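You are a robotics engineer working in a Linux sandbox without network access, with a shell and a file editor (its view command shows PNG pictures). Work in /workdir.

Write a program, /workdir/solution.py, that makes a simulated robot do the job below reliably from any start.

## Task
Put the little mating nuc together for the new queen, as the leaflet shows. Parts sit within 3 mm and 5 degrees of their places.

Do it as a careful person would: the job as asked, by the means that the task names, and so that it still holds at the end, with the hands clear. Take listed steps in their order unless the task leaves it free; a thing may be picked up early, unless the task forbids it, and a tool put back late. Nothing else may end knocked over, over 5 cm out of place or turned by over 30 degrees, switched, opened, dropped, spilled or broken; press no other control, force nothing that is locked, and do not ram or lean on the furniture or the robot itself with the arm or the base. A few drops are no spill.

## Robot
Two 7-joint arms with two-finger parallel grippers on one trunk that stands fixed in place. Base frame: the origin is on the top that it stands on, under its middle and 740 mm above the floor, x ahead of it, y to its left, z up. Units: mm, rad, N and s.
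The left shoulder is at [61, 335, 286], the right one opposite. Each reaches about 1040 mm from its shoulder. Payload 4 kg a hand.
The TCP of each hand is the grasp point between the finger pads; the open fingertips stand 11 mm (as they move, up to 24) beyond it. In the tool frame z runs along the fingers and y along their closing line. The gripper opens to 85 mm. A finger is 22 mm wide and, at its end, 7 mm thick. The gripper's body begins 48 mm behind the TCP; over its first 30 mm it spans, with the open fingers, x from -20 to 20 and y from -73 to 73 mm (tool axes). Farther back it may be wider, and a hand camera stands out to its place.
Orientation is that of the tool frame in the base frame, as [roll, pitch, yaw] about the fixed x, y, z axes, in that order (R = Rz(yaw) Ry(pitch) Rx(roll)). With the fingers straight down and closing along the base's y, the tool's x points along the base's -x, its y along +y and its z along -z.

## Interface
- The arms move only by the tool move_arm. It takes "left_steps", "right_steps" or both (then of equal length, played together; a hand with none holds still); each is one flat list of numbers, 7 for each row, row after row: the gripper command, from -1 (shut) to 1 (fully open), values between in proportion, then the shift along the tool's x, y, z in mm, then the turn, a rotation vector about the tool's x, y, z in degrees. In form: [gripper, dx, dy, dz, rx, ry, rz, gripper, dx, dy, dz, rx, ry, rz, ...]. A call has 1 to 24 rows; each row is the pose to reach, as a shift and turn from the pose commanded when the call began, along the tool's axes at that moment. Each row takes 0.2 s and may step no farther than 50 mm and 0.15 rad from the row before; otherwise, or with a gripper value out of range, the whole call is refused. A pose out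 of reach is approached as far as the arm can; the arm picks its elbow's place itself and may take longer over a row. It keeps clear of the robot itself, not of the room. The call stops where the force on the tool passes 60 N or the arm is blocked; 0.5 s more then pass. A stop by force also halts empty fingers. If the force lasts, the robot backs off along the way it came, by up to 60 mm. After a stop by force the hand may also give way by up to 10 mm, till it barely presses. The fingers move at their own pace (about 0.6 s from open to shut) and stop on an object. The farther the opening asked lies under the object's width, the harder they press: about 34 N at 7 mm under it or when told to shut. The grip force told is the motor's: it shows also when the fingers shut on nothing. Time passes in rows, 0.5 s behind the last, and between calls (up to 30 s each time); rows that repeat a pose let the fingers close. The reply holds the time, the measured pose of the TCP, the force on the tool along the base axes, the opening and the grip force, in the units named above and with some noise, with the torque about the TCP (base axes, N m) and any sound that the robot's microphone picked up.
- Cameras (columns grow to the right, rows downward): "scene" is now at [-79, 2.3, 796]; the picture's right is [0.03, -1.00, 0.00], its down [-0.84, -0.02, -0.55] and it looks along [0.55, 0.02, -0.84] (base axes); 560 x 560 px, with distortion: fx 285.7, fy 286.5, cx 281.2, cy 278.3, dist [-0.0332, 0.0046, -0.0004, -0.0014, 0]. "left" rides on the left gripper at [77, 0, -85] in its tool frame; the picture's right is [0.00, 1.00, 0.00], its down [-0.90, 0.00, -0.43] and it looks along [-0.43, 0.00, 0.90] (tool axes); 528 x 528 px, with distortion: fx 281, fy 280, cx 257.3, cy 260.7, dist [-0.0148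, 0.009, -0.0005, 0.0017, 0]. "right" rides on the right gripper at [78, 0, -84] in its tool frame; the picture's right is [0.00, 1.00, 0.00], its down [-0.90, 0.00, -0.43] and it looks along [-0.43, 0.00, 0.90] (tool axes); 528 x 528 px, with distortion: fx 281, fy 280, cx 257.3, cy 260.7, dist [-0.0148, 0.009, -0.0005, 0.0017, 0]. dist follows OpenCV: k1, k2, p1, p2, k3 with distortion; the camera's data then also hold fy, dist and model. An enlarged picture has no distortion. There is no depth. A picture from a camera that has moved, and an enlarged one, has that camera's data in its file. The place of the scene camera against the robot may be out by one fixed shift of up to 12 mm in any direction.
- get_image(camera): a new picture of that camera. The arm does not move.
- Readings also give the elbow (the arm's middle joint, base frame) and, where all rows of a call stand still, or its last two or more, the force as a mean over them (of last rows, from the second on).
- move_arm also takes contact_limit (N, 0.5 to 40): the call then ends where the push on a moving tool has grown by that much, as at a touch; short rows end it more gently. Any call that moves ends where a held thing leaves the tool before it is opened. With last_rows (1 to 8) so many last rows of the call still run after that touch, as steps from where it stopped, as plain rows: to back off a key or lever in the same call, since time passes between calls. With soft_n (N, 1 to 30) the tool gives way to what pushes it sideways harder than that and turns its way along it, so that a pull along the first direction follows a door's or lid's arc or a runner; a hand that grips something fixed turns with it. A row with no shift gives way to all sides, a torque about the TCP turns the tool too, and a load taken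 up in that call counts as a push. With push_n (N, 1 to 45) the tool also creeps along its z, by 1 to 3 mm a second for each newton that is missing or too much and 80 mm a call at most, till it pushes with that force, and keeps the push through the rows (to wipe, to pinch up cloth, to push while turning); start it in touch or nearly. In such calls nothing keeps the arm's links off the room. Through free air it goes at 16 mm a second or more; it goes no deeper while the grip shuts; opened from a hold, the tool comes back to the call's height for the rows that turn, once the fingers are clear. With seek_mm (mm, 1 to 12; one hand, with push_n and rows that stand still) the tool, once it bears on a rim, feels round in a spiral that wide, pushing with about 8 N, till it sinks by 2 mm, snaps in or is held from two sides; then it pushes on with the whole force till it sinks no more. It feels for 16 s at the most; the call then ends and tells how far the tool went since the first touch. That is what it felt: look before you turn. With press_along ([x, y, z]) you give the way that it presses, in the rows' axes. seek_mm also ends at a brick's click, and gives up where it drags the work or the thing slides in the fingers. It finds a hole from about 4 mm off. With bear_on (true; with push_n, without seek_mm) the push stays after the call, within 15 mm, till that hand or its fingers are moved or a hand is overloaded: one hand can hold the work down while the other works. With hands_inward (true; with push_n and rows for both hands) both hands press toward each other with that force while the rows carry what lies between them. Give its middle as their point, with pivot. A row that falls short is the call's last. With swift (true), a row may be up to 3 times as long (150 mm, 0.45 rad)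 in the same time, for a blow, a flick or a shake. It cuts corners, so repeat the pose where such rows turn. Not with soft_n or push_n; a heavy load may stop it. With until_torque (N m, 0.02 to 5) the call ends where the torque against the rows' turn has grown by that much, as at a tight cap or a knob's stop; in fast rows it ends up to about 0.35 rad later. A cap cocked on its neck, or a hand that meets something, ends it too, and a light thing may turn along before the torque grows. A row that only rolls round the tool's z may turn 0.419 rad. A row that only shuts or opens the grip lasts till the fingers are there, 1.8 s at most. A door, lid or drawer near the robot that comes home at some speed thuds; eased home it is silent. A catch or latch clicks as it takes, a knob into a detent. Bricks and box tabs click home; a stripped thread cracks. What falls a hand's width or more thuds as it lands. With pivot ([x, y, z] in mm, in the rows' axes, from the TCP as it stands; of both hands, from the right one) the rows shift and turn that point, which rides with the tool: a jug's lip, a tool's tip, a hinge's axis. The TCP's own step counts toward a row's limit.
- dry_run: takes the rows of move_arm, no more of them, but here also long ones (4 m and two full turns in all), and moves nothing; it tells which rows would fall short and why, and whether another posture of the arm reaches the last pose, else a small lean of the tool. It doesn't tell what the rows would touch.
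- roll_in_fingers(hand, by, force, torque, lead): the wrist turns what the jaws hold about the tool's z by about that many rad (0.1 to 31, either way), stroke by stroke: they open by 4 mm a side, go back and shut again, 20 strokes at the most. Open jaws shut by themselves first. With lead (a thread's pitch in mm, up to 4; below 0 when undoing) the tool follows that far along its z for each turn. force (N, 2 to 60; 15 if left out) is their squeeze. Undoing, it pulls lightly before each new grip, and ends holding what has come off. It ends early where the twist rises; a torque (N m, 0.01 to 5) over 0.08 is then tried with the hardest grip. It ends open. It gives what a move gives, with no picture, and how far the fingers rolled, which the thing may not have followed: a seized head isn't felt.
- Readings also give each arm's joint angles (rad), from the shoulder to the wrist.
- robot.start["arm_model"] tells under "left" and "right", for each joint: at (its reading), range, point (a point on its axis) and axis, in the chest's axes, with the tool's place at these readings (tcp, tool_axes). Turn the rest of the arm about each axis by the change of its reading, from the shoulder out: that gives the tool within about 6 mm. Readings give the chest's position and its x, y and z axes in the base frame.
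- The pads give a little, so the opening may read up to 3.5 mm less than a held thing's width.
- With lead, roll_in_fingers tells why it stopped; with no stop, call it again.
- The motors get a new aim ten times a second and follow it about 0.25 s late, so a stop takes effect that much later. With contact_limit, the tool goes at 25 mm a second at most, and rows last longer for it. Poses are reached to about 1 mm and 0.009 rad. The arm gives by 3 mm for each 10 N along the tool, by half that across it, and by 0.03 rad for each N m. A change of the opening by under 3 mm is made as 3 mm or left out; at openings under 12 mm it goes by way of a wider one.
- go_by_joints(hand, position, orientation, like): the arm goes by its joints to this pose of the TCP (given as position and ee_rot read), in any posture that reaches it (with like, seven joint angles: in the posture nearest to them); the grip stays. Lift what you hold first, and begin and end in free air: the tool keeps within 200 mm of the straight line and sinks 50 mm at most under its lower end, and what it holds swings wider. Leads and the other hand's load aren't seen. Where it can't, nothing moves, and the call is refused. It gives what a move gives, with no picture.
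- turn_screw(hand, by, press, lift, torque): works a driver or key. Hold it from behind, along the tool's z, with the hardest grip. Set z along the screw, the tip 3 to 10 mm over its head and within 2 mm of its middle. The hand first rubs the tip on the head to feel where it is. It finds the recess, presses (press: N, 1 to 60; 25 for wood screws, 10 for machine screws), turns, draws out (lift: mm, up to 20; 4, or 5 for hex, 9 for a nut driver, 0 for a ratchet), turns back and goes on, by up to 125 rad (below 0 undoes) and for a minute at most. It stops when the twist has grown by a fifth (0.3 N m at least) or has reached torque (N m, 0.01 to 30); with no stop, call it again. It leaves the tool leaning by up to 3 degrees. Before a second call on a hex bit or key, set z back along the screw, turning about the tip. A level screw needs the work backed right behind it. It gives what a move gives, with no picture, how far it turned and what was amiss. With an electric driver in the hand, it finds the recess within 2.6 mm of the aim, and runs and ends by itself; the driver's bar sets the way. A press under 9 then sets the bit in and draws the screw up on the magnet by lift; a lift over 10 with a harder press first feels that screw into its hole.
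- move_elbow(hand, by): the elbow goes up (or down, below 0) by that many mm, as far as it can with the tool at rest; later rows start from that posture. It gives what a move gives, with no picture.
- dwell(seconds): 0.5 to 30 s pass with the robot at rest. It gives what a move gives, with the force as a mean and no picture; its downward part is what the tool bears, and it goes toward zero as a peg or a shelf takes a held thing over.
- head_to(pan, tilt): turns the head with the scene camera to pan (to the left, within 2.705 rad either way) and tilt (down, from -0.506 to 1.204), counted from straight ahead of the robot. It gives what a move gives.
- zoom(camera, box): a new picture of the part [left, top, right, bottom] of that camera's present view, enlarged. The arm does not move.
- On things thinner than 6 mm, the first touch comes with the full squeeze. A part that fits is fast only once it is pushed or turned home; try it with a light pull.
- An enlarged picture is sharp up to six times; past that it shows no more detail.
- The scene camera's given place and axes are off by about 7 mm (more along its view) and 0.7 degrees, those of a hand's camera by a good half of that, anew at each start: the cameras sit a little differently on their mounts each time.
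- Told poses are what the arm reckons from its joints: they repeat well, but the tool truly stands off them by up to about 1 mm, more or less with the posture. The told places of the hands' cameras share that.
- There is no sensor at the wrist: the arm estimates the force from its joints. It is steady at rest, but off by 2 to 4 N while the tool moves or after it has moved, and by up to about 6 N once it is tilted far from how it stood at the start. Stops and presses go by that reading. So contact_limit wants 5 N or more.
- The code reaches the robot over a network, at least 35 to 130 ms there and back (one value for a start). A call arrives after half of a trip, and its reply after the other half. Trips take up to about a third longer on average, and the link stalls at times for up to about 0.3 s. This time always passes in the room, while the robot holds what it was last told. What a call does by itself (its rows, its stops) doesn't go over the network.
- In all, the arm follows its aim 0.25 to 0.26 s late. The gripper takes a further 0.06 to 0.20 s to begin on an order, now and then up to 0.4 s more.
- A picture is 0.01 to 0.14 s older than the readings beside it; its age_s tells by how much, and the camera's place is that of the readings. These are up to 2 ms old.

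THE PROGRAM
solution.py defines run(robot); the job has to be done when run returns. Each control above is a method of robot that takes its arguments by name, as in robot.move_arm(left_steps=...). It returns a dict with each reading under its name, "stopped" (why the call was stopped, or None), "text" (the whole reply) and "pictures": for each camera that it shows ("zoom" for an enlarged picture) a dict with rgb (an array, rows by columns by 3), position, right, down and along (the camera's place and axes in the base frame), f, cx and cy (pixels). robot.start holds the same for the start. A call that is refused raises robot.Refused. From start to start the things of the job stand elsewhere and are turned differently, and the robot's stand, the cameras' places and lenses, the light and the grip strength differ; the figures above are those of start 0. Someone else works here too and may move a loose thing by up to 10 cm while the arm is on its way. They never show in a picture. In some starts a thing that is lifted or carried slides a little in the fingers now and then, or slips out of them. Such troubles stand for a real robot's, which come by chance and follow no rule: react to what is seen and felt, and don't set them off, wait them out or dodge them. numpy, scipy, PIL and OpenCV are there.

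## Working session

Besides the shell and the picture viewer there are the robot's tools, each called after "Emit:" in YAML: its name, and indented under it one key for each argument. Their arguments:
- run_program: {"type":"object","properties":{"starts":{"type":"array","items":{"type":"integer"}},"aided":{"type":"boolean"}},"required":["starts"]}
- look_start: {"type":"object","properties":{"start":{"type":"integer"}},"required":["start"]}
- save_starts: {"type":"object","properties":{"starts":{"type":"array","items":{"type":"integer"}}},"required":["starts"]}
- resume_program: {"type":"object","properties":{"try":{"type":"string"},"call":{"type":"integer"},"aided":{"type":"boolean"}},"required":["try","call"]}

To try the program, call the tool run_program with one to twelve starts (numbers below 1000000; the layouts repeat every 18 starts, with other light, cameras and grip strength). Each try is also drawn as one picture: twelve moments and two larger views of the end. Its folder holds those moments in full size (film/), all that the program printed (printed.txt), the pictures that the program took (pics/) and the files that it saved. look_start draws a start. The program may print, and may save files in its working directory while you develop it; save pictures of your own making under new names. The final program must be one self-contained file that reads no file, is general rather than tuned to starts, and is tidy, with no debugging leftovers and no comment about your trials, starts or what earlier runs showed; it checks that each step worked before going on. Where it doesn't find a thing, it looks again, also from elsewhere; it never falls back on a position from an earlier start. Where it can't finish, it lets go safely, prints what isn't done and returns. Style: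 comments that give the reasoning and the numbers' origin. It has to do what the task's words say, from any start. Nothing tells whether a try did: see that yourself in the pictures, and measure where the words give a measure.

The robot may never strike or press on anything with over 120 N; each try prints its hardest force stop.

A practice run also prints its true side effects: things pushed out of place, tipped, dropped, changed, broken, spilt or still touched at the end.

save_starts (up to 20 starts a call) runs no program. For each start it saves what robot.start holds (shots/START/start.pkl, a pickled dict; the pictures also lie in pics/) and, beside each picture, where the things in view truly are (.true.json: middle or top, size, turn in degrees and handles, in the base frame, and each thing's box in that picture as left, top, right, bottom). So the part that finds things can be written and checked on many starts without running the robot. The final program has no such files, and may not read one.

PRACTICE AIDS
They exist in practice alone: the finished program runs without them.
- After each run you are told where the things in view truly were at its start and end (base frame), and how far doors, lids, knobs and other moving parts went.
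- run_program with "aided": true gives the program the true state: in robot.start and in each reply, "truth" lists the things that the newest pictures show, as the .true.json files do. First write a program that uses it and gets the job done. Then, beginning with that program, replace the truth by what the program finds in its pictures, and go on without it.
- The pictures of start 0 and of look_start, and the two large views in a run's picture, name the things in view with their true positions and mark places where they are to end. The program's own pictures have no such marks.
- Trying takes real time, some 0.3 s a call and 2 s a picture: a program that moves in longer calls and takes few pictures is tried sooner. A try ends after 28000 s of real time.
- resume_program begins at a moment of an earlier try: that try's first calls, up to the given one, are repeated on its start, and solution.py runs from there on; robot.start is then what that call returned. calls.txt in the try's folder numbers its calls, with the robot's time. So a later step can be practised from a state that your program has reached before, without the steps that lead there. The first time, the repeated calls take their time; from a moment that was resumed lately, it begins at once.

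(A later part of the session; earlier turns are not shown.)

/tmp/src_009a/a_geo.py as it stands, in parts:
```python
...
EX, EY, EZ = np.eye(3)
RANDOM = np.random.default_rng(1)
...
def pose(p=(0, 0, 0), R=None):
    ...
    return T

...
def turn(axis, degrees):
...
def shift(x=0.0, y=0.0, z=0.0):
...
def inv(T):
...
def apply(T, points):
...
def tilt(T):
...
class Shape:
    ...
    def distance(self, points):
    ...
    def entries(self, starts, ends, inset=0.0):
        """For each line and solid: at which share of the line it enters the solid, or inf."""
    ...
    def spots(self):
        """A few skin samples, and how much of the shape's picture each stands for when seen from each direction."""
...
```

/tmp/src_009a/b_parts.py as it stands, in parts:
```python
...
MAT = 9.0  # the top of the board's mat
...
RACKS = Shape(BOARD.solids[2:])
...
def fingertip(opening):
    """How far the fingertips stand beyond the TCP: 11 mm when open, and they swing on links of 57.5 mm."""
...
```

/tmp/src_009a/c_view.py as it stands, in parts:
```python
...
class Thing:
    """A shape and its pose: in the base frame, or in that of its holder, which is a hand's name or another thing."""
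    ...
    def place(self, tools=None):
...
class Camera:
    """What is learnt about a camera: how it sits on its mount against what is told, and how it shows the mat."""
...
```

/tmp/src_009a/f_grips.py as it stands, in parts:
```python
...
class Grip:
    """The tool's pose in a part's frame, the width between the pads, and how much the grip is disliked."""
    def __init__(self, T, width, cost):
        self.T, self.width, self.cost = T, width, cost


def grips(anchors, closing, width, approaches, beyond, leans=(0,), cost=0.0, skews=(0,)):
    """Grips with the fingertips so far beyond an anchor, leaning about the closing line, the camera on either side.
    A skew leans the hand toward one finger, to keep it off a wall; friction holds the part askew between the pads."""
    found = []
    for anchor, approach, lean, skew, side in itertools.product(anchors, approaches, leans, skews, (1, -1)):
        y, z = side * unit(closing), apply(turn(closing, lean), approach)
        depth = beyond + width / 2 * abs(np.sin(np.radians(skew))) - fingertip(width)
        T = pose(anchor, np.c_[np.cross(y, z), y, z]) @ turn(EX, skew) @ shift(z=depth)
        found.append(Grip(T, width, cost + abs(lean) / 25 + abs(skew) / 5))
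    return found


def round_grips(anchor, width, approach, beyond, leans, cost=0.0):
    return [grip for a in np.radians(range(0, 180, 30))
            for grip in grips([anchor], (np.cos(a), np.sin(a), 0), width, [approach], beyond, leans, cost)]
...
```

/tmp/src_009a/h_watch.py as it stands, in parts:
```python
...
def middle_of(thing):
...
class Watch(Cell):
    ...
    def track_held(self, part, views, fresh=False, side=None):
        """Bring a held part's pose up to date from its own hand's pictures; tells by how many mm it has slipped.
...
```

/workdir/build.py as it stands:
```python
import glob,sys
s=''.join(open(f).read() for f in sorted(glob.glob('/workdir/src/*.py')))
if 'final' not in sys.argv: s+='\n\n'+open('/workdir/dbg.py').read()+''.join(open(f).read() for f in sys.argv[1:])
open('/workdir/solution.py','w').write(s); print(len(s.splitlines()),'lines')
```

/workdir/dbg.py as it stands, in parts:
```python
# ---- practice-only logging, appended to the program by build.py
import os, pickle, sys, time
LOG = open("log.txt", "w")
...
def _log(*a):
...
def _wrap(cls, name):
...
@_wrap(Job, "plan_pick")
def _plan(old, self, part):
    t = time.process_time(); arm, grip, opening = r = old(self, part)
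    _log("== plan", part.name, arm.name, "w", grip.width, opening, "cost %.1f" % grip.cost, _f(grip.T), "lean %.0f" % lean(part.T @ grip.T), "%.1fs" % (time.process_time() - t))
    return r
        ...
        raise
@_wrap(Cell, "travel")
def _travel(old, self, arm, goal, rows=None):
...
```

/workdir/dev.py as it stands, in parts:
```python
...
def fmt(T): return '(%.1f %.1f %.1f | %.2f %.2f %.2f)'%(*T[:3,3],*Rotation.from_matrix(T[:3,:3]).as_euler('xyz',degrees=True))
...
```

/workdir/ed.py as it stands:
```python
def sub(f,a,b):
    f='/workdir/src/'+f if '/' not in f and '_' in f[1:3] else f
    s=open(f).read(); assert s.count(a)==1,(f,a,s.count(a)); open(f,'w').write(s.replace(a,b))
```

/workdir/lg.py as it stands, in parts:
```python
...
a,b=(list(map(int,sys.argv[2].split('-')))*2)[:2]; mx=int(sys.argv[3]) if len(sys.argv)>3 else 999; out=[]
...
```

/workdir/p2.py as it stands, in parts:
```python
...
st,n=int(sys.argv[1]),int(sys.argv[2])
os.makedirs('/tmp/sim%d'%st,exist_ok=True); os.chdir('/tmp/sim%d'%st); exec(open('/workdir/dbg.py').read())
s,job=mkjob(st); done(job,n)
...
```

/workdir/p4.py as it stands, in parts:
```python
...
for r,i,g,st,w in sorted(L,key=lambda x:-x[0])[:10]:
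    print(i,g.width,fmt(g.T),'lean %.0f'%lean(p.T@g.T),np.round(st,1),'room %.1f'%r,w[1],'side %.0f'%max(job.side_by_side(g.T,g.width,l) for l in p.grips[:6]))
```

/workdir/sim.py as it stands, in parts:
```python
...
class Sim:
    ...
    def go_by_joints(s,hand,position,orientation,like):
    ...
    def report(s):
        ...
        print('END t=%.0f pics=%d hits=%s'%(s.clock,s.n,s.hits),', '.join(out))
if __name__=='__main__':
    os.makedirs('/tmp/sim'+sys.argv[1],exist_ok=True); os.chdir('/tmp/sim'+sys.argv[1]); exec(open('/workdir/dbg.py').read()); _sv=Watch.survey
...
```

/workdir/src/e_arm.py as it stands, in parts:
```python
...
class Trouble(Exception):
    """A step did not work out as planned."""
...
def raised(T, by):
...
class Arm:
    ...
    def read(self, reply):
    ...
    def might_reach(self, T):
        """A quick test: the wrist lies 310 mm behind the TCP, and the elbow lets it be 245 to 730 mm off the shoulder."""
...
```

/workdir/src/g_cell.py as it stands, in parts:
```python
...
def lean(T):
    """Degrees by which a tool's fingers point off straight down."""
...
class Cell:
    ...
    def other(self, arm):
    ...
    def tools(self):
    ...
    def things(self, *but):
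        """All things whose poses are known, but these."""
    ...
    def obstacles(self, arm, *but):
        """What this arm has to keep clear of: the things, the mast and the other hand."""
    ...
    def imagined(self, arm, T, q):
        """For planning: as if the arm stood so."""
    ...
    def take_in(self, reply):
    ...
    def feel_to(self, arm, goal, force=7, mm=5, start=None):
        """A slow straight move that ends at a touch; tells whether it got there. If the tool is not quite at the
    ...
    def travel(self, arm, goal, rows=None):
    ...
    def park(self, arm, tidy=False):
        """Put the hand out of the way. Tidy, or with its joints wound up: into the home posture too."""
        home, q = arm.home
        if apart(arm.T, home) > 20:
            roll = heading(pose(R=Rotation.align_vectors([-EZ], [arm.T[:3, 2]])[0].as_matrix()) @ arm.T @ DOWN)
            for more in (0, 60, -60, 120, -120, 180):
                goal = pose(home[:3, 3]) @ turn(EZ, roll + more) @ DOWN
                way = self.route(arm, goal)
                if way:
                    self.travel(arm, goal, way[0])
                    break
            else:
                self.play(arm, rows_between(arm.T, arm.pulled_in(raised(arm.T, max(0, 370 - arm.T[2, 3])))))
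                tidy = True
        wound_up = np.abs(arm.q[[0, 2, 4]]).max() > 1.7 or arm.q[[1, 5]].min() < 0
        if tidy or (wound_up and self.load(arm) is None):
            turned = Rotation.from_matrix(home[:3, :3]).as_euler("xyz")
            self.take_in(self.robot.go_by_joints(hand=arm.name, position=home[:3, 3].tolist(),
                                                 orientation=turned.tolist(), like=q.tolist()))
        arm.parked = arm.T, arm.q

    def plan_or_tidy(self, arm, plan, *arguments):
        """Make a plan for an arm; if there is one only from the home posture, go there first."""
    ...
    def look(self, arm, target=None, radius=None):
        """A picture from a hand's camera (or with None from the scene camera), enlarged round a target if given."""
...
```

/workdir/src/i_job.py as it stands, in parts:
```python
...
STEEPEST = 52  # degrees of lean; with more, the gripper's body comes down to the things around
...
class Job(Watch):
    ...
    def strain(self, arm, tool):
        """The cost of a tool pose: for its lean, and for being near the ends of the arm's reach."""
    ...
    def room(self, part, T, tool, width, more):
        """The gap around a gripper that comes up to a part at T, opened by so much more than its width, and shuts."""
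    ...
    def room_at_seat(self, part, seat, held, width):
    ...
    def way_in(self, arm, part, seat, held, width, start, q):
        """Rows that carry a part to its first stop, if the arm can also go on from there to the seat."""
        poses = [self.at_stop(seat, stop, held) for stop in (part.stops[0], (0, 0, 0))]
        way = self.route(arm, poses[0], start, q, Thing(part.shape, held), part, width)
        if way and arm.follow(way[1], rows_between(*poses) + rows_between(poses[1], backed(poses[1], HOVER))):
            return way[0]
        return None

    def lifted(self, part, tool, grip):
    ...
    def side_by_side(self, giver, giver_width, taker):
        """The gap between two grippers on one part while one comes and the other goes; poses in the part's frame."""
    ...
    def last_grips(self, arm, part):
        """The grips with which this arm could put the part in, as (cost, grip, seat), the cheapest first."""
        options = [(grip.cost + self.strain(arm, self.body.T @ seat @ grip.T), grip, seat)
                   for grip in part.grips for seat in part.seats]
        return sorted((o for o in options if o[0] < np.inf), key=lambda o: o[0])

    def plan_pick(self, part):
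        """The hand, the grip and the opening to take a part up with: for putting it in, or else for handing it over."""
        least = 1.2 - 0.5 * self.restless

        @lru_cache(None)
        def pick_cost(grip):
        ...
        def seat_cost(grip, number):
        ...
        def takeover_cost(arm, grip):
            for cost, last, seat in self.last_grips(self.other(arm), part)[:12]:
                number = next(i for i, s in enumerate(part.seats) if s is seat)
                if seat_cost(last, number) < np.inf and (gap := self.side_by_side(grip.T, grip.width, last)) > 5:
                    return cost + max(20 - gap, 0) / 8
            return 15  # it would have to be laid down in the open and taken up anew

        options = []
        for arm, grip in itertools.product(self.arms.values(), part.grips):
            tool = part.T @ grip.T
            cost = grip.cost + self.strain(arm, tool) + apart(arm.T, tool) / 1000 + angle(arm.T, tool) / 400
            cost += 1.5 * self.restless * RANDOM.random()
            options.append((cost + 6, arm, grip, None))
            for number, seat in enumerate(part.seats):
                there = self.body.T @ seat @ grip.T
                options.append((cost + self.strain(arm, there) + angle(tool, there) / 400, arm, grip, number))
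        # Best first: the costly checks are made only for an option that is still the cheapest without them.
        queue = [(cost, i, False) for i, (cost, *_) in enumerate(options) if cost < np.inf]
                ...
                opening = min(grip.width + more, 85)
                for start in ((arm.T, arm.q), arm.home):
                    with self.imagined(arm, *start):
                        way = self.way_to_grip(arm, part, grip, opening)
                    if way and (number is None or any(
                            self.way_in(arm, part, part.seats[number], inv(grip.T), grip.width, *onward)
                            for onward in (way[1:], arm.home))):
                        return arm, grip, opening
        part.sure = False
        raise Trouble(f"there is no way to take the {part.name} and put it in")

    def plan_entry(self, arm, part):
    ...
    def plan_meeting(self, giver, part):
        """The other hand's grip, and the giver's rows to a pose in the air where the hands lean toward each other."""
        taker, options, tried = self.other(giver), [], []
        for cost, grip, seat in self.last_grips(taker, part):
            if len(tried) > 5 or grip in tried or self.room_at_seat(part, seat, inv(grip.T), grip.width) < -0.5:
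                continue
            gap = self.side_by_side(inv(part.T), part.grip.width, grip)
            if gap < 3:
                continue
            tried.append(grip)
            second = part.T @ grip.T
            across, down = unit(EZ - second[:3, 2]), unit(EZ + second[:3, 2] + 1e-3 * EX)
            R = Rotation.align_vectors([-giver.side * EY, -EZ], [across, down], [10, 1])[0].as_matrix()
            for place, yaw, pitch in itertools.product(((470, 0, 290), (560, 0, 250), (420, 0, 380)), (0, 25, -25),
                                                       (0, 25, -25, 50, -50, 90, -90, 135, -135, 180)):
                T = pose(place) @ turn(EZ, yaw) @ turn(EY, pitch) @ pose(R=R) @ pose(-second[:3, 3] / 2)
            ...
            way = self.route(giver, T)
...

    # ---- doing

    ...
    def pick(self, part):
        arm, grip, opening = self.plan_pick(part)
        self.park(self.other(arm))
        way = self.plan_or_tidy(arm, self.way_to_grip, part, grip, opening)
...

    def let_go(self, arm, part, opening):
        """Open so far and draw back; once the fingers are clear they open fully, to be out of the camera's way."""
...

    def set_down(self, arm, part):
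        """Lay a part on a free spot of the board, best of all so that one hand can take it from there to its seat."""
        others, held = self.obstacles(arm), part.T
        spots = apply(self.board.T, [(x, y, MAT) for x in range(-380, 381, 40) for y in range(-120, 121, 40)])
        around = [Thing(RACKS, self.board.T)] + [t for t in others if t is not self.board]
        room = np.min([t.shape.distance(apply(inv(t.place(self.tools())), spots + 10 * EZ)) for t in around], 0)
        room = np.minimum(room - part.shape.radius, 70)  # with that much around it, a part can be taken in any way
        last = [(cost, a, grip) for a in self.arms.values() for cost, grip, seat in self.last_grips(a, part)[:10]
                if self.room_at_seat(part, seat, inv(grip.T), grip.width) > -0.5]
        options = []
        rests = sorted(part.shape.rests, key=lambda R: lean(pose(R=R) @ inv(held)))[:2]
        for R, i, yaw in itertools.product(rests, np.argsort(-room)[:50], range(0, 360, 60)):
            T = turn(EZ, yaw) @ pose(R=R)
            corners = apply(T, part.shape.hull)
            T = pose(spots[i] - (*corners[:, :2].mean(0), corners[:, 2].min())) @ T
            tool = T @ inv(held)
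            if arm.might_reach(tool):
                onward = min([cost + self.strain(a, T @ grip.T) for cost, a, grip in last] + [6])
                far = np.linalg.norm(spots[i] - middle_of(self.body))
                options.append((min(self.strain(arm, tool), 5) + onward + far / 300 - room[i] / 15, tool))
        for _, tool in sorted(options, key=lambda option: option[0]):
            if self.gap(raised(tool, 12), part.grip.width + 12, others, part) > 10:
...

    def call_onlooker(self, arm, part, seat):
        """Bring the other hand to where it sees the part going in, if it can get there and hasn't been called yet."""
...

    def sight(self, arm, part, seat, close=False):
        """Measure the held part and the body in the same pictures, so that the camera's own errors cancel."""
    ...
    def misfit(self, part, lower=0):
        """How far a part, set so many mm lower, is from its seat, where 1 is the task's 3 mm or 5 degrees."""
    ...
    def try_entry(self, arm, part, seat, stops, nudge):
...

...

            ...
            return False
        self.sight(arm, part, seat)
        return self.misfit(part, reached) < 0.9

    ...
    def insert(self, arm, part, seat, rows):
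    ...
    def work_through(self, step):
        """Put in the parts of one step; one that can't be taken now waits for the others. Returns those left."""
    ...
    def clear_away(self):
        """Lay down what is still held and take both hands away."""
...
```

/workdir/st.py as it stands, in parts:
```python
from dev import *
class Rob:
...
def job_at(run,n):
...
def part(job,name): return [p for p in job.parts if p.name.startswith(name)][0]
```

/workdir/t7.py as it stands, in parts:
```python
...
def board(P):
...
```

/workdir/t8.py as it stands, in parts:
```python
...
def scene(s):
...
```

```bash
cd /workdir && cp -r src /tmp/src_009b && cat > /tmp/e1.py <<'EOF'
import sys; sys.path.insert(0,'/workdir')
from ed import sub
# 4: the last look at a seated part
sub('i_job.py','''        self.sight(arm, part, seat)
        return self.misfit(part, reached) < 0.9''','''        self.track_held(part, [self.look(arm)])  # it may have stayed behind while the fingers slid on
        return self.misfit(part, reached) < 0.9''')
# 3: park
sub('g_cell.py','''            self.take_in(self.robot.go_by_joints(hand=arm.name, position=home[:3, 3].tolist(),
                                                 orientation=turned.tolist(), like=q.tolist()))''','''            with suppress(self.robot.Refused):  # then nothing has moved, and the plans start from this posture
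                self.take_in(self.robot.go_by_joints(hand=arm.name, position=home[:3, 3].tolist(),
                                                     orientation=turned.tolist(), like=q.tolist()))''')
# 1: verified last grips
sub('i_job.py','''        """The grips with which this arm could put the part in, as (cost, grip, seat), the cheapest first."""
        options = [(grip.cost + self.strain(arm, self.body.T @ seat @ grip.T), grip, seat)
                   for grip in part.grips for seat in part.seats]
        return sorted((o for o in options if o[0] < np.inf), key=lambda o: o[0])

    def plan_pick(self, part):
        """The hand, the grip and the opening to take a part up with: for putting it in, or else for handing it over."""
        least = 1.2 - 0.5 * self.restless

''','''        """Up to eight grips with which this arm can put the part in, as (cost, grip), the cheapest first."""
        options = [(grip.cost + self.strain(arm, self.body.T @ seat @ grip.T), grip, seat)
                   for grip in part.grips for seat in part.seats]
        found = {}
        with self.imagined(self.other(arm), *self.other(arm).home):
            for cost, grip, seat in sorted(options, key=lambda option: option[0])[:150]:
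                hold = part, seat, inv(grip.T), grip.width
                if (cost < np.inf and len(found) < 8 and grip not in found and self.room_at_seat(*hold) > -0.5
                        and self.way_in(arm, *hold, *arm.home)):
                    found[grip] = cost
        return [(cost, grip) for grip, cost in found.items()]

    def bent_grips(self, part):
        """For a part in a tight spot: its roomiest grips, bent in random steps for as long as the room grows."""
        def merit(grip):
            tool = part.T @ grip.T
            if lean(tool) > STEEPEST or bearing(part.shape, grip) < 30:
                return -np.inf
            return min(self.room(part, part.T, tool, grip.width, 8), 5)

        found = []
        for grip in sorted(part.grips, key=merit)[-10:]:
            best, amounts = merit(grip), np.zeros(4)
            for size in np.geomspace(1, 0.25, 70):
                tried = amounts + RANDOM.normal(0, size, 4) * (6, 1, 10, 4)
                if (gained := merit(grip.bent(*tried))) > best:
                    best, amounts = gained, tried
            found.append(grip.bent(*amounts))
        return found

    def plan_pick(self, part, choice, least):
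        """The hand, the grip and the opening to take a part up with, for putting it in or else for handing it over;
        None if no grip of the choice has the least room (mm) around it."""
        last_grips = lru_cache(None)(lambda arm: self.last_grips(arm, part))

''')
sub('i_job.py','''            for cost, last, seat in self.last_grips(self.other(arm), part)[:12]:
                number = next(i for i, s in enumerate(part.seats) if s is seat)
                if seat_cost(last, number) < np.inf and (gap := self.side_by_side(grip.T, grip.width, last)) > 5:
''','''            for cost, last in last_grips(self.other(arm)):
                if (gap := self.side_by_side(grip.T, grip.width, last)) > 5:
''')
sub('i_job.py','itertools.product(self.arms.values(), part.grips):\n            tool = part.T @ grip.T','itertools.product(self.arms.values(), choice):\n            tool = part.T @ grip.T')
sub('i_job.py','''        part.sure = False
        raise Trouble(f"there is no way to take the {part.name} and put it in")
''','''        return None
''')
sub('i_job.py','''        arm, grip, opening = self.plan_pick(part)
''','''        plan = (self.plan_pick(part, part.grips, 1.2)
                or self.plan_pick(part, part.grips + self.bent_grips(part), 1 - 0.5 * self.restless))
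        if plan is None:
            part.sure = False
            raise Trouble(f"there is no way to take the {part.name} and put it in")
        arm, grip, opening = plan
''')
sub('i_job.py','''        taker, options, tried = self.other(giver), [], []
        for cost, grip, seat in self.last_grips(taker, part):
            if len(tried) > 5 or grip in tried or self.room_at_seat(part, seat, inv(grip.T), grip.width) < -0.5:
                continue
            gap = self.side_by_side(inv(part.T), part.grip.width, grip)
            if gap < 3:
                continue
            tried.append(grip)
''','''        taker, options = self.other(giver), []
        for cost, grip in self.last_grips(taker, part):
            gap = self.side_by_side(inv(part.T), part.grip.width, grip)
            if gap < 3:
                continue
''')
sub('i_job.py','''        last = [(cost, a, grip) for a in self.arms.values() for cost, grip, seat in self.last_grips(a, part)[:10]
                if self.room_at_seat(part, seat, inv(grip.T), grip.width) > -0.5]
        options = []
        rests = sorted(part.shape.rests, key=lambda R: lean(pose(R=R) @ inv(held)))[:2]
        for R, i, yaw in itertools.product(rests, np.argsort(-room)[:50], range(0, 360, 60)):
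            T = turn(EZ, yaw) @ pose(R=R)
            corners = apply(T, part.shape.hull)
            T = pose(spots[i] - (*corners[:, :2].mean(0), corners[:, 2].min())) @ T
            tool = T @ inv(held)
            if arm.might_reach(tool):
                onward = min([cost + self.strain(a, T @ grip.T) for cost, a, grip in last] + [6])
                far = np.linalg.norm(spots[i] - middle_of(self.body))
                options.append((min(self.strain(arm, tool), 5) + onward + far / 300 - room[i] / 15, tool))
''','''        last = [(cost, a, grip) for a in self.arms.values() for cost, grip in self.last_grips(a, part)]
        rests = [pose(R=R) for R in sorted(part.shape.rests, key=lambda R: lean(pose(R=R) @ inv(held)))[:2]]
        # If the hand can't lie that flat, the part is set on an edge and tips over the rest of the way.
        tool = rests[0] @ inv(held)
        tipped = [turn(np.cross(tool[:3, 2], -EZ), lean(tool) - 35) @ rests[0]] * int(lean(tool) > 35)
        options = []
        for (n, rest), i, yaw in itertools.product(enumerate(rests + tipped), np.argsort(-room)[:50], range(0, 360, 60)):
            T = turn(EZ, yaw) @ rest
            corners = apply(T, part.shape.hull)
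            T = pose(spots[i] - (*corners[:, :2].mean(0), corners[:, 2].min())) @ T
            tool = T @ inv(held)
            if arm.might_reach(tool):
                onward = 12 if n >= len(rests) else min([cost + self.strain(a, T @ grip.T) for cost, a, grip in last] + [6])
                far = np.linalg.norm(spots[i] - middle_of(self.body))
                options.append((min(self.strain(arm, tool), 5) + onward + far / 300 - room[i] / 15, tool))
''')
sub('f_grips.py','''        self.T, self.width, self.cost = T, width, cost

''','''        self.T, self.width, self.cost = T, width, cost

    def bent(self, aside, deeper, lean, skew):
        """This grip shifted between the pads (mm) and turned about the fingertips (degrees)."""
        tips = shift(z=fingertip(self.width) - 4)
        T = self.T @ tips @ shift(aside, 0, deeper) @ turn(EY, lean) @ turn(EX, skew) @ inv(tips)
        return Grip(T, self.width, self.cost + 1)


def bearing(shape, grip):
    """The area (mm^2) on which the weaker pad would bear; 0 if something wider than the grip is in its way."""
    x, z = (a.ravel() for a in np.meshgrid(np.arange(-10, 11, 2), fingertip(grip.width) - np.arange(0.5, 14)))
    pads = [apply(grip.T, np.c_[x, np.full(len(x), s * (grip.width / 2 + 5)), z]) for s in (1, -1)]
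    gaps = [shape.entries(*ends).min(1) * (grip.width + 10) - 5 for ends in (pads, pads[::-1])]
    return min(2 * np.sum(gap < 0.8) * (gap.min() > -1) for gap in gaps)

''')
EOF
python /tmp/e1.py && python - <<'EOF'
s=open('/workdir/dbg.py').read()
i=s.index('@_wrap(Cell, "travel")'); s=s[:i]
s=s.replace('''def _plan(old, self, part):
    t = time.process_time(); arm, grip, opening = r = old(self, part)
''','''def _plan(old, self, part, *a):
    t = time.process_time(); r = old(self, part, *a)
    if r is None:
        _log("== no plan", "%.1fs" % (time.process_time() - t)); return r
    arm, grip, opening = r
''')
s=s.replace('import os, pickle, sys, time','import os, pickle, sys, time, warnings\nwarnings.filterwarnings("ignore", "Gimbal")')
open('/workdir/dbg.py','w').write(s)
EOF
cat p2.py; python lg.py 009_start20 5 40 | cut -c1-200
```

```text
from p1 import *
import traceback
st,n=int(sys.argv[1]),int(sys.argv[2])
os.makedirs('/tmp/sim%d'%st,exist_ok=True); os.chdir('/tmp/sim%d'%st); exec(open('/workdir/dbg.py').read())
s,job=mkjob(st); done(job,n)
for a in job.arms.values(): a.camera.mount=s.mount[a.name]
job.scene.mount=s.mount['scene']
for p in job.parts: p.sure=tilt(p.T)<5
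t0=time.time()
for step in job.steps[n:]:
    if job.work_through(step): break
job.clear_away(); s.report(); print('cpu %.0f'%(time.time()-t0))

vent slide v50r v51r
 DRY right hand would fall short: row 12, 13, 14 (row 12: joint 7 at its end (1 is at the shoulder); short by 3.0 mm and 1.833 rad; another posture of the arm reaches the last pose) v52r
 best vent slide inspect 0.69 0.50 0.50 0.48 (489.2 -82.4 16.4|75.5 18.4 159.0)
 best vent slide inspect 0.69 0.50 0.48 0.10 (489.2 -82.4 16.4|75.6 18.3 159.0)
== plan vent slide right w 48 64 cost 4.4 (-2.0 13.1 49.2|8.0 -70.0 90.0) lean 35 4.0s
#155 t259 r travel n=12 err [ 0.5 -0.3 0.9] 0.31 F [0.6 1.5 0.8] o64.4  v53r 0.58 d0.9 (489.8 -82.7 16.9|75.9 18.2 159.6) inbody (-108.1 -159.9 7.2|76.0 18.0 104.0)
#157 t260 r close_on n=2 err [-0.5 -0.3 -0.9] 0.25 F [ 0.2 0.9 -0.5] o64.4 
#158 t262 r feel_to n=5 err [ 0.5 -0.1 0.6] 0.13 F [ 1.3 2.2 -0.9] o64.4 
#159 t264 r jaws n=1 err [-0.3 0.1 -0.2] 0.00 F [ 0.2 1.6 -0.3] o49.3 
#160 t265 r feel_to n=4 err [ 0.7 -0.3 0.3] 0.00 F [ 0.5 -0.7 0. ] o49.3 
#161 t266 r travel n=1 err [-1. 0. 0.4] 0.11 F [ 1.6 2.1 -0.3] o49.3  v54r 0.59 d0.4 slid (-0.6 -0.0 -0.0|-0.0 0.0 0.0) inbody (-108.9 -159.6 47.8|76.1 18.2 104.0)
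#163 t269 r travel n=9 err [1.6 0.4 0.3] 0.16 F [-0.5 1.6 2. ] o49.3  v55r 0.47 d0.3 slid (-0.9 -0.1 -0.2|-0.0 0.1 0.1) inbody (-88.3 -129.4 234.3|41.8 10.0 119.9)
#165 t272 l travel n=9 err [-0.1 0.3 0.6] 0.14 F [-1.8 -0.3 2.1] o25.6  v56l 0.37 d2.3 (473.8 -50.4 244.5|41.8 9.9 174.5) inbody (-90.2 -129.2 234.9|41.8 9.7 118.9)
#167 t274 l close_on n=3 err [-0.2 -0. 0.3] 0.29 F [-0.9 -0.4 2.7] o25.6 
#168 t276 l feel_to n=5 err [-0.2 0.7 -0.5] 0.02 F [-0.4 -1. 2.7] o25.6 
#169 t277 l jaws n=1 err [0.1 0.1 0.2] 0.07 F [-0.1 -0.9 3.1] o14.0 
#170 t278 r jaws n=1 err [ 0. 0. -0.1] 0.00 F [-0.3 1.7 3.1] o60.5 
#171 t280 r hand_over n=4 err [-0.5 0.1 0.2] 0.07 F [0.6 3.5 1.1] o60.5  v57l 0.35 d0.3 slid (-0.7 0.1 0.3|-0.0 0.1 -0.0) inbody (-90.1 -129.0 234.9|41.8 9.9 118.8)
!!!! Trouble("there is no way to the vent slide's place")
```

```bash
cd /workdir && export OMP_NUM_THREADS=1 OPENBLAS_NUM_THREADS=1 && cat > p7.py <<'EOF'
# continue a real run's state in the offline sim: p7.py RUN VIEW FIRSTSTEP LASTSTEP
import sys
src=open('/workdir/sim.py').read().split("if __name__")[0].replace('from dev import *','')
exec(open('/workdir/dev.py').read()); exec(open('/workdir/st.py').read().replace('from dev import *','')); exec(src)
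RUN,n,a,b=sys.argv[1],*map(int,sys.argv[2:5])
d='/tmp/sim'+RUN[-2:]+sys.argv[2]; os.makedirs(d,exist_ok=True); os.chdir(d); exec(open('/workdir/dbg.py').read())
job,v=job_at(RUN,n); s=Sim(int(RUN.split('start')[1])%18); job.robot=s; s.th=[]
for t in job.things():
    th=Thing(t.shape,t.T if t.held else t.place(),t.holder if t.held else None); th.name=getattr(t,'name','board'); s.th.append(th)
    if t.held: s.hold[t.holder]=th
for h,arm in job.arms.items():
    s.A[h].T,s.A[h].q,s.A[h].opening=arm.T,arm.q,arm.opening; s.mount[h]=arm.camera.mount; arm.camera.cast=Camera(h).cast
s.mount['scene']=job.scene.mount; job.scene.cast=Camera('s').cast; job.body.sure=True
for p in job.parts: p.sure=p.T is not None and tilt(p.T)<5
t0=time.time()
for step in job.steps[a:b]:
    if job.work_through([p for p in step if p.holder is not job.body]): break
job.clear_away(); s.report(); print('cpu %.0f'%(time.time()-t0),d)
EOF
(timeout 550 python p7.py 009_start20 52 3 4 > /tmp/a1 2>&1 & timeout 550 python p7.py 009_start22 60 3 4 > /tmp/a2 2>&1; wait); tail -20 /tmp/a1 /tmp/a2; grep -h "== " /tmp/sim2052/log.txt /tmp/sim2260/log.txt
```

```text
==== install vent slide
== plan vent slide right w 48 64 cost 4.4 (-2.0 13.1 49.2|-8.0 70.0 -90.0) lean 35 11.8s
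==== install vent slide
==== install vent slide
==== install vent slide
==== install vent slide
==== install vent slide
==== install vent slide
==== install vent slide
== no plan 8.4s
== plan vent slide right w 48 56 cost 4.6 (1.4 16.8 39.5|-175.3 44.4 90.0) lean 26 7.7s
==== install entrance slide
== plan entrance slide right w 48 64 cost 2.0 (0.0 -17.4 18.0|-90.0 -90.0 0.0) lean 12 0.8stail: option used in invalid context -- 2
```

```bash
cd /workdir && cat /tmp/a1 /tmp/a2 | cut -c1-200; python lg.py /tmp/sim2052 0-1 40 | cut -c1-200
```

```text
Trying again: the vent slide can't be put in as it was held
Trying again: the vent slide can't be put in as it was held
Trying again: the vent slide can't be put in as it was held
Trying again: the vent slide can't be put in as it was held
Trying again: the vent slide can't be put in as it was held
Trying again: the vent slide can't be put in as it was held
Trying again: the vent slide can't be put in as it was held
   sim: go_by_joints right [-0.13  0.19  0.13  1.51 -0.02  1.44  0.46]
END t=32 pics=5 hits=[] queen  0.0, feeder 0.0, comb f 0.0, comb f 0.0, comb f 0.0, vent s 610.4, entran 185.1, crown  327.0, cork 238.5, cell p 204.3, roof 278.2
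cpu 73 /tmp/sim2052
   sim: contact nuc body
The vent slide is in.
   sim: contact nuc body
The entrance slide is in.
END t=108 pics=28 hits=[] queen  0.0, feeder 0.0, comb f 0.0, comb f 0.0, comb f 0.0, vent s 0.2, entran 0.3, crown  320.3, cork 195.9, cell p 163.6, roof 292.6
cpu 64 /tmp/sim2260

vent slide v1r v2r v3r
 best vent slide inspect 0.90 0.90 0.61 0.61 (489.1 -82.4 16.5|75.6 18.3 158.9)
 best vent slide inspect 0.90 0.62 0.61 0.12 (489.1 -82.4 16.5|75.6 18.3 158.9)
== plan vent slide right w 48 64 cost 4.4 (-2.0 13.1 49.2|-8.0 70.0 -90.0) lean 35 11.8s
#8 t15 r travel n=10 err [ 0.1 0. -0. ] 0.03 F [0 0 0] o64.0  v4r 0.89 d0.0 (489.1 -82.4 16.5|75.6 18.3 158.9) inbody (-108.3 -159.2 6.7|75.6 18.1 103.3)
#10 t16 r close_on n=2 err [-0. -0. 0.] 0.03 F [0 0 0] o64.0 
#11 t18 r feel_to n=5 err [-0. 0. 0.] 0.00 F [0 0 0] o64.0 
#12 t19 r jaws n=1 err [0. 0. 0.] 0.00 F [0 0 0] o48.2 
#13 t20 r feel_to n=4 err [0. 0. 0.] 0.00 F [0 0 0] o48.2 
#14 t21 r travel n=2 err [0. 0. 0.] 0.00 F [0 0 0] o48.2  v5r 0.85 d0.0 slid (0.1 -0.0 -0.0|0.0 -0.0 -0.0) inbody (-108.2 -159.3 46.7|75.6 18.1 103.4)
!!!! Trouble("the vent slide can't be put in as it was held")

vent slide
!!!! Trouble("the vent slide can't be put in as it was held")
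```

```bash
cd /workdir && export OMP_NUM_THREADS=1 OPENBLAS_NUM_THREADS=1 && cat > p8.py <<'EOF'
from st import *
job,v=job_at('009_start20',54); p=part(job,'vent'); print('body',fmt(job.body.T),'board',fmt(job.board.T))
for a in job.arms.values():
    t=time.time(); L=job.last_grips(a,p); print(a.name,'%.1fs'%(time.time()-t),fmt(a.T),a.q)
    for c,g in L: print('  %.1f'%c,p.grips.index(g),g.width,fmt(g.T),'side %.1f'%job.side_by_side(inv(p.T),p.grip.width,g))
    for i,g in enumerate(p.grips[:12]):
        tool=job.body.T@p.seats[0]@g.T; print('   ',i,fmt(tool),'strain %.1f'%job.strain(a,tool),'room %.1f'%job.room_at_seat(p,p.seats[0],inv(g.T),g.width),bool(job.way_in(a,p,p.seats[0],inv(g.T),g.width,*a.home)))
EOF
python p8.py
```

```text
body (419.0 96.8 9.4 | -0.19 -0.09 55.60) board (470.6 23.4 -0.2 | 0.22 0.04 44.90)
left 0.9s (440.1 420.0 350.2 | -179.79 0.29 55.92) [-0.16  0.19  0.1   1.51 -0.02  1.45 -0.72]
  0.2 1 14 (0.0 -18.9 86.2 | -180.00 10.00 -90.00) side 2.3
  0.4 3 14 (0.0 -15.5 86.5 | 180.00 0.00 -90.00) side 1.3
  3.2 0 14 (0.0 -18.9 86.2 | -180.00 -10.00 90.00) side 2.3
  3.4 2 14 (0.0 -15.5 86.5 | 180.00 0.00 90.00) side 1.3
    0 (519.3 86.1 103.9 | 179.91 -9.81 145.62) strain 0.2 room 6.1 True
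    1 (519.3 86.1 103.9 | -179.91 9.81 -34.38) strain 0.2 room 6.1 True
    2 (516.5 88.0 104.2 | 179.91 0.19 145.60) strain 0.0 room 3.3 True
    3 (516.5 88.0 104.2 | -179.91 -0.19 -34.40) strain 0.0 room 3.3 True
    4 (523.3 83.4 102.4 | 179.90 -24.81 145.64) strain 1.2 room 5.8 False
    5 (523.3 83.4 102.4 | -179.90 24.81 -34.36) strain 1.2 room 5.8 False
    6 (527.9 80.2 98.6 | 179.88 -44.81 145.69) strain inf room 6.6 False
    7 (527.9 80.2 98.6 | -179.88 44.81 -34.31) strain inf room 6.6 False
    8 (531.1 78.1 93.0 | 179.79 -64.81 145.79) strain inf room 8.7 False
    9 (531.1 78.1 93.0 | -179.79 64.81 -34.21) strain inf room -12.3 False
    10 (532.7 77.0 84.8 | 155.30 -89.79 170.30) strain inf room -12.2 False
    11 (532.7 77.0 84.8 | -155.30 89.79 -9.70) strain inf room -19.0 False
right 1.3s (499.1 -38.8 81.8 | 166.22 -31.91 81.59) [-0.03  0.74 -0.61  2.09 -0.46 -0.11  1.48]
  0.4 3 14 (0.0 -15.5 86.5 | 180.00 0.00 -90.00) side 1.3
  0.5 1 14 (0.0 -18.9 86.2 | -180.00 10.00 -90.00) side 2.3
  2.1 5 14 (0.0 -23.7 84.7 | -180.00 25.00 -90.00) side 3.0
  3.4 2 14 (0.0 -15.5 86.5 | 180.00 0.00 90.00) side 1.3
  3.5 0 14 (0.0 -18.9 86.2 | -180.00 -10.00 90.00) side 2.3
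  5.1 4 14 (0.0 -23.7 84.7 | -180.00 -25.00 90.00) side 3.0
    0 (519.3 86.1 103.9 | 179.91 -9.81 145.62) strain 0.5 room 6.1 True
    1 (519.3 86.1 103.9 | -179.91 9.81 -34.38) strain 0.5 room 6.1 True
    2 (516.5 88.0 104.2 | 179.91 0.19 145.60) strain 0.0 room 3.3 True
    3 (516.5 88.0 104.2 | -179.91 -0.19 -34.40) strain 0.0 room 3.3 True
    4 (523.3 83.4 102.4 | 179.90 -24.81 145.64) strain 1.5 room 5.8 True
    5 (523.3 83.4 102.4 | -179.90 24.81 -34.36) strain 1.5 room 5.8 True
    6 (527.9 80.2 98.6 | 179.88 -44.81 145.69) strain inf room 6.6 False
    7 (527.9 80.2 98.6 | -179.88 44.81 -34.31) strain inf room 6.6 False
    8 (531.1 78.1 93.0 | 179.79 -64.81 145.79) strain inf room 8.7 False
    9 (531.1 78.1 93.0 | -179.79 64.81 -34.21) strain inf room -12.3 False
    10 (532.7 77.0 84.8 | 155.30 -89.79 170.30) strain inf room -12.2 False
    11 (532.7 77.0 84.8 | -155.30 89.79 -9.70) strain inf room -19.0 False
```

```bash
cd /workdir && export OMP_NUM_THREADS=1 OPENBLAS_NUM_THREADS=1 && cat > p8.py <<'EOF'
from st import *
job,v=job_at('009_start20',54); p=part(job,'vent'); arm=job.arms['right']
print(arm.range.T)
print([(round(lean(pose(R=R)@inv(p.T)))) for R in p.shape.rests])
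g0=job.gap; r0=job.route; N=[0,0]; G=[]
def gap(T,o,ob,load=None):
    g=g0(T,o,ob,load)
    if sys._getframe(1).f_code.co_name=='set_down': G.append(g)
    return g
def route(a,T,*k,**kw):
    w=r0(a,T,*k,**kw)
    if sys._getframe(1).f_code.co_name=='set_down':
        N[0]+=1
        if w: print('way',N,fmt(T),lean(T)); raise SystemExit
    return w
job.gap=gap; job.route=route
try: job.set_down(arm,p)
finally: print(N,len(G),np.percentile(G,[10,50,90,100]))
EOF
python p8.py
```

```text
[[-3.05 -2.2  -3.05  0.03 -3.05 -2.04 -3.05]
 [ 3.05  2.2   3.05  2.53  3.05  2.04  3.05]]
[61, 40, 70, 159, 46]
way [1, 0] (114.7 -159.1 51.9 | -172.01 -39.08 -89.95) 39.75854903582936
[1, 0] 1 [11.85 11.85 11.85 11.85]
```

```bash
cd /workdir && export OMP_NUM_THREADS=1 OPENBLAS_NUM_THREADS=1 && grep -n "^#1[0-9]" /tmp/sim2052/log.txt | cut -c1-220 | head; cp /tmp/sim2052/v005.p* /tmp/sim2052/s005.pk /tmp/; mkdir -p runs/sim_start20; cp /tmp/sim2052/[vs]005.* runs/sim_start20/; cp runs/009_start20/survey.pk runs/sim_start20/; sed -i "s/job_at('009_start20',54)/job_at('sim_start20',5)/" p8.py; python p8.py
```

```text
14:#10 t16 r close_on<pick n=2 (492.5 -49.4 58.8|-166.1 32.4 -98.9) err [-0. -0.  0.] 0.03 F [0 0 0] o64.0  
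15:#11 t18 r feel_to<close_on<pick n=5 (499.5 -38.8 40.8|-166.1 32.4 -98.9) err [-0.  0.  0.] 0.00 F [0 0 0] o64.0  
16:#12 t19 r jaws<close_on<pick n=1 (499.5 -38.8 40.8|-166.1 32.4 -98.9) err [0. 0. 0.] 0.00 F [0 0 0] o48.2  
17:#13 t20 r feel_to<pick n=4 (499.5 -38.8 55.8|-166.1 32.4 -98.9) err [0. 0. 0.] 0.00 F [0 0 0] o48.2  
18:#14 t21 r travel<pick n=2 (499.5 -38.8 80.8|-166.1 32.4 -98.9) err [0. 0. 0.] 0.00 F [0 0 0] o48.2  
19:#15 view 5 right pick
34:#16 t23 r park<clear_away n=7 (499.4 -38.9 370.0|-166.1 32.4 -98.9) err [-0.1 -0.1  0. ] 0.00 F [0 0 0] o48.2  
no q for right
[[-3.05 -2.2  -3.05  0.03 -3.05 -2.04 -3.05]
 [ 3.05  2.2   3.05  2.53  3.05  2.04  3.05]]
[61, 40, 70, 159, 46]
[28, 0] 570 [-17.65  -3.43   8.43  11.94]
```

```bash
cd /workdir && export OMP_NUM_THREADS=1 OPENBLAS_NUM_THREADS=1 && cat > /tmp/e2.py <<'EOF'
import sys; sys.path.insert(0,'/workdir')
from ed import sub
s=open('/workdir/src/i_job.py').read()
a=s.index('    def set_down(self, arm, part):'); b=s.index('    def call_onlooker')
s=s[:a]+'''    def set_down(self, arm, part):
        rows = self.plan_or_tidy(arm, self.plan_laying, part)
        if not rows:
            raise Trouble(f"there is no place to lay the {part.name} down")
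        self.travel(arm, rows[-1], rows)
        self.feel_to(arm, raised(rows[-1], -13), mm=2)
        self.let_go(arm, part, part.grip.width + 12)

'''+s[b:]
a=s.index('    # ---- doing')
s=s[:a]+'''    def plan_laying(self, arm, part):
        """Rows to 12 mm over a free spot of the board, best of all so that one hand can take the part from there to
        its seat; or None."""
        others = self.obstacles(arm)
        spots = apply(self.board.T, [(x, y, MAT) for x in range(-380, 381, 40) for y in range(-120, 121, 40)])
        around = [Thing(RACKS, self.board.T)] + [t for t in others if t is not self.board]
        room = np.min([t.shape.distance(apply(inv(t.place(self.tools())), spots + 10 * EZ)) for t in around], 0)
        room = np.minimum(room - part.shape.radius, 70)  # with that much around it, a part can be taken in any way
        last = [(cost, a, grip) for a in self.arms.values() for cost, grip in self.last_grips(a, part)]
        rests = [pose(R=R) for R in sorted(part.shape.rests, key=lambda R: lean(pose(R=R) @ inv(part.T)))[:2]]
        # If the hand can't lie that flat, the part is set on an edge and tips over the rest of the way.
        flat = rests[0] @ inv(part.T)
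        tipped = [turn(np.cross(flat[:3, 2], -EZ), lean(flat) - 35) @ rests[0]] if lean(flat) > 35 else []
        options = []
        for R, i, yaw in itertools.product(rests + tipped, np.argsort(-room)[:50], range(0, 360, 60)):
            T = turn(EZ, yaw) @ R
            corners = apply(T, part.shape.hull)
            T = pose(spots[i] - (*corners[:, :2].mean(0), corners[:, 2].min())) @ T
            tool = T @ inv(part.T)
            if arm.might_reach(tool):
                onward = min([cost + self.strain(a, T @ grip.T) for cost, a, grip in last] + [6])
                onward = 12 if tipped and R is tipped[0] else onward
                far = np.linalg.norm(spots[i] - middle_of(self.body))
                options.append((min(self.strain(arm, tool), 5) + onward + far / 300 - room[i] / 15, raised(tool, 12)))
        free = (tool for _, tool in sorted(options, key=lambda option: option[0])
                if self.gap(tool, part.grip.width + 12, others, part) > 10)
        return next((way[0] for tool in itertools.islice(free, 40) if (way := self.route(arm, tool))), None)

'''+s[a:]
open('/workdir/src/i_job.py','w').write(s)
sub('i_job.py','''    def plan_pick(self, part, choice, least):
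        """The hand, the grip and the opening to take a part up with, for putting it in or else for handing it over;
        None if no grip of the choice has the least room (mm) around it."""
''','''    def plan_pick(self, part, pressed):
        """The hand, the grip and the opening to take a part up with, for putting it in or else for handing it over;
        or None. When pressed, it bends the grips, asks for less room, and may take the part just to lay it down."""
        choice = part.grips + self.bent_grips(part) if pressed else part.grips
        least = 1 - 0.5 * self.restless if pressed else 1.2
''')
sub('i_job.py','''            return 15  # it would have to be laid down in the open and taken up anew
''','''            return 15 if pressed else np.inf
''')
sub('i_job.py','''        plan = (self.plan_pick(part, part.grips, 1.2)
                or self.plan_pick(part, part.grips + self.bent_grips(part), 1 - 0.5 * self.restless))
''','''        plan = self.plan_pick(part, pressed=False) or self.plan_pick(part, pressed=True)
''')
EOF
python /tmp/e2.py; sed -i 's/def _plan(old, self, part, \*a):/def _plan(old, self, part, **a):/; s/r = old(self, part, \*a)$/r = old(self, part, **a)/' dbg.py; grep -n "def _plan" -A2 dbg.py; grep -n "def _track" -A1 dbg.py
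python lg.py 009_start31 | head -12; grep -n " view " runs/009_start31/log.txt | sed -n '66,70p'
(timeout 550 python p7.py 009_start20 52 3 4 > /tmp/a1 2>&1 & timeout 550 python p7.py 009_start31 68 3 4 > /tmp/a2 2>&1; wait); cat /tmp/a1 /tmp/a2; grep -h "== " /tmp/sim2052/log.txt /tmp/sim3168/log.txt
```

```text
93:def _plan(old, self, part, **a):
94-    t = time.process_time(); r = old(self, part, **a)
95-    if r is None:
58:def _track(old, self, part, views, *a):
59-    before = part.T; score = old(self, part, views, *a)
0 queen excluder t 89 121 entries 5 
1 feeder t 124 161 entries 4 
2 comb frame t 165 189 entries 4 
3 comb frame t 192 216 entries 4 
4 comb frame t 220 245 entries 4 
5 vent slide t 247 320 entries 4 
6 entrance slide t 322 351 entries 0 'the entrance slide has left the fingers'
7 entrance slide t 355 442 entries 4 
8 crown board t 445 471 entries 2 
9 cork t 475 496 entries 3 
10 cell plug t 500 522 entries 3 
11 roof t 526 555 entries 4 
303:#202 view 66 left inspect<find
305:#205 view 67 left inspect<find
308:#209 view 68 left inspect<find
313:#211 view 69 left pick
320:#217 view 70 left pick
   sim: contact nuc body
The vent slide is in.
   sim: contact nuc body
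The entrance slide is in.
END t=132 pics=28 hits=[] queen  0.0, feeder 0.0, comb f 0.0, comb f 0.0, comb f 0.0, vent s 0.2, entran 0.3, crown  327.0, cork 238.5, cell p 204.3, roof 278.2
cpu 74 /tmp/sim2052
   sim: contact finger-board
Trying again: the entrance slide can't be put in as it was held
   sim: contact nuc body
The entrance slide is in.
END t=110 pics=19 hits=[] queen  0.0, feeder 0.0, comb f 0.0, comb f 0.0, comb f 0.0, vent s 0.0, entran 0.3, crown  339.0, cork 225.9, cell p 199.6, roof 296.5
cpu 49 /tmp/sim3168
==== install vent slide
== no plan 8.6s
== plan vent slide left w 48 64 cost 3.8 (-2.0 18.3 43.8|6.5 -67.7 90.0) lean 38 20.8s
==== install entrance slide
== plan entrance slide left w 48 64 cost 2.0 (0.0 -17.4 36.0|-90.0 90.0 0.0) lean 21 2.4s
==== install entrance slide
== no plan 4.9s
== plan entrance slide right w 74 85 cost 5.0 (9.8 11.8 38.0|95.0 -0.0 -4.0) lean 5 11.0s
==== install entrance slide
== plan entrance slide right w 48 64 cost 2.0 (0.0 17.4 36.0|90.0 -90.0 0.0) lean 19 1.8s
```

```bash
cd /workdir && export OMP_NUM_THREADS=1 OPENBLAS_NUM_THREADS=1 && grep -n "def plan_laying\|def bent_grips\|def plan_pick\|def set_down\|def last_grips" src/i_job.py && python lg.py /tmp/sim3168 0 30 | cut -c1-200
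```

```text
68:    def last_grips(self, arm, part):
81:    def bent_grips(self, part):
99:    def plan_pick(self, part, pressed):
193:    def plan_laying(self, arm, part):
298:    def set_down(self, arm, part):

entrance slide v1l v2l v3l
 best entrance slide inspect 0.86 0.86 0.64 0.61 (557.9 -47.9 31.4|89.8 -5.7 104.4)
 best entrance slide inspect 0.86 0.73 0.64 0.61 (557.9 -47.9 31.4|89.8 -5.7 104.4)
== no plan 4.9s
== plan entrance slide right w 74 85 cost 5.0 (9.8 11.8 38.0|95.0 -0.0 -4.0) lean 5 11.0s
#11 t29 r travel n=15 err [0. 0. 0.] 0.04 F [0 0 0] o85.0  v4r 0.84 d0.0 (557.9 -47.9 31.4|89.8 -5.7 104.5) inbody (-6.8 -199.1 22.3|89.8 -5.6 56.8)
#13 t30 r close_on n=2 err [-0. -0. -0.1] 0.05 F [0 0 0] o85.0 
#14 t31 r feel_to n=5 err [0. 0. 0.] 0.00 F [0 0 0] o85.0 
#15 t32 r jaws n=1 err [0. 0. 0.] 0.00 F [0 0 0] o73.5 
#16 t34 r feel_to n=4 err [0. 0. 0.] 0.00 F [0 0 0] o73.5 
#17 t35 r travel n=2 err [0. 0. 0.] 0.00 F [0 0 0] o73.5  v5r 0.86 d0.1 slid (-0.0 -0.1 0.1|-0.0 0.0 0.0) inbody (-6.8 -199.0 62.3|89.7 -5.6 56.8)
#20 t40 r travel<set_down n=21 err [ 0.1 -0. 0. ] 0.02 F [0 0 0] o73.5 
#21 t42 r feel_to<set_down n=7 err [-0. -0. 1.2] 0.05 F [0 0 0] o73.5 STOP the force on the tool changed by as much as was asked
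#22 t43 r jaws<let_go<set_down n=1 err [0. 0. 0.] 0.00 F [0 0 0] o85.0 
#23 t44 r let_go<set_down n=4 err [-0. 0. -0.] 0.00 F [0 0 0] o85.0 
!!!! Trouble("the entrance slide can't be put in as it was held")
```

```bash
cd /workdir && awk 'length>120{print FILENAME":"FNR": "$0}' src/*.py; tail -c 50 src/h_watch.py | od -c | tail -3; for f in src/*.py; do tail -c 3 $f | od -c | head -1; done
```

```text
src/d_find.py:57:         around += unit(around - around.mean(1, keepdims=True)) * (2 + 6 * view.f / np.linalg.norm(way, axis=1))[:, None, None]
src/e_arm.py:67:         """A quick test: the wrist lies 310 mm behind the TCP, and the elbow lets it be 245 to 730 mm off the shoulder."""
src/g_cell.py:109:                 if (all(self.gap(T, opening, obstacles, load) >= w for *pair, w in zip(rows, halves, wanted) for T in pair)
src/g_cell.py:212:             centre = np.clip((first["cx"], first["cy"]) + first["f"] * np.array(across) / max(depth, 1), half, size - half)
src/g_cell.py:232:                                 + (distance - distances[0]) / 100 + abs(slant - slants[0]) / 30 + RANDOM.random() / 3, T))
src/h_watch.py:61:                 self.go_and_see(arm, middle_of(body)[None], views[len(views) - count:], (30, 20), (distance, 320), [body], 30)
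src/h_watch.py:121:             part.T = pose(part.T[:3, 3], np.c_[(x := unit(np.cross(EZ, part.T[:3, 2]))), np.cross(part.T[:3, 2], x), part.T[:3, 2]])
src/i_job.py:28:         return min(self.gap(tool, width, others), *(self.gap(backed(tool, by), min(width + more, 85), others) for by in (0, 12, 30, HOVER)),
src/i_job.py:34:         above = self.gap(self.at_stop(seat, part.stops[1], held), width, [t for t in others if t is not self.body and t.holder is not self.body],
src/i_job.py:65:                    for a, wide, b, narrow in ((taker.T, taker.width, giver, giver_width), (giver, giver_width, taker.T, taker.width))
src/i_job.py:109:             return min((max(6 - gap, 0) / 2 + (more < 16) if gap > least else np.inf, more) for more, gap in gaps.items())
src/i_job.py:181:                     options.append((cost + max(20 - gap, 0) / 8 + steepest / 30 + abs(yaw) / 60 + angle(giver.T, T) / 300
0000040   r   n       s   l   i   p       *       s   l   i   p   p   e
0000060   d  \n
0000062
0000000  \n  \n  \n
0000000  \n  \n  \n
0000000  \n  \n  \n
0000000  \n  \n  \n
0000000  \n  \n  \n
0000000  \n  \n  \n
0000000  \n  \n  \n
0000000  \n  \n  \n
0000000   e   d  \n
0000000   "   )  \n
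```

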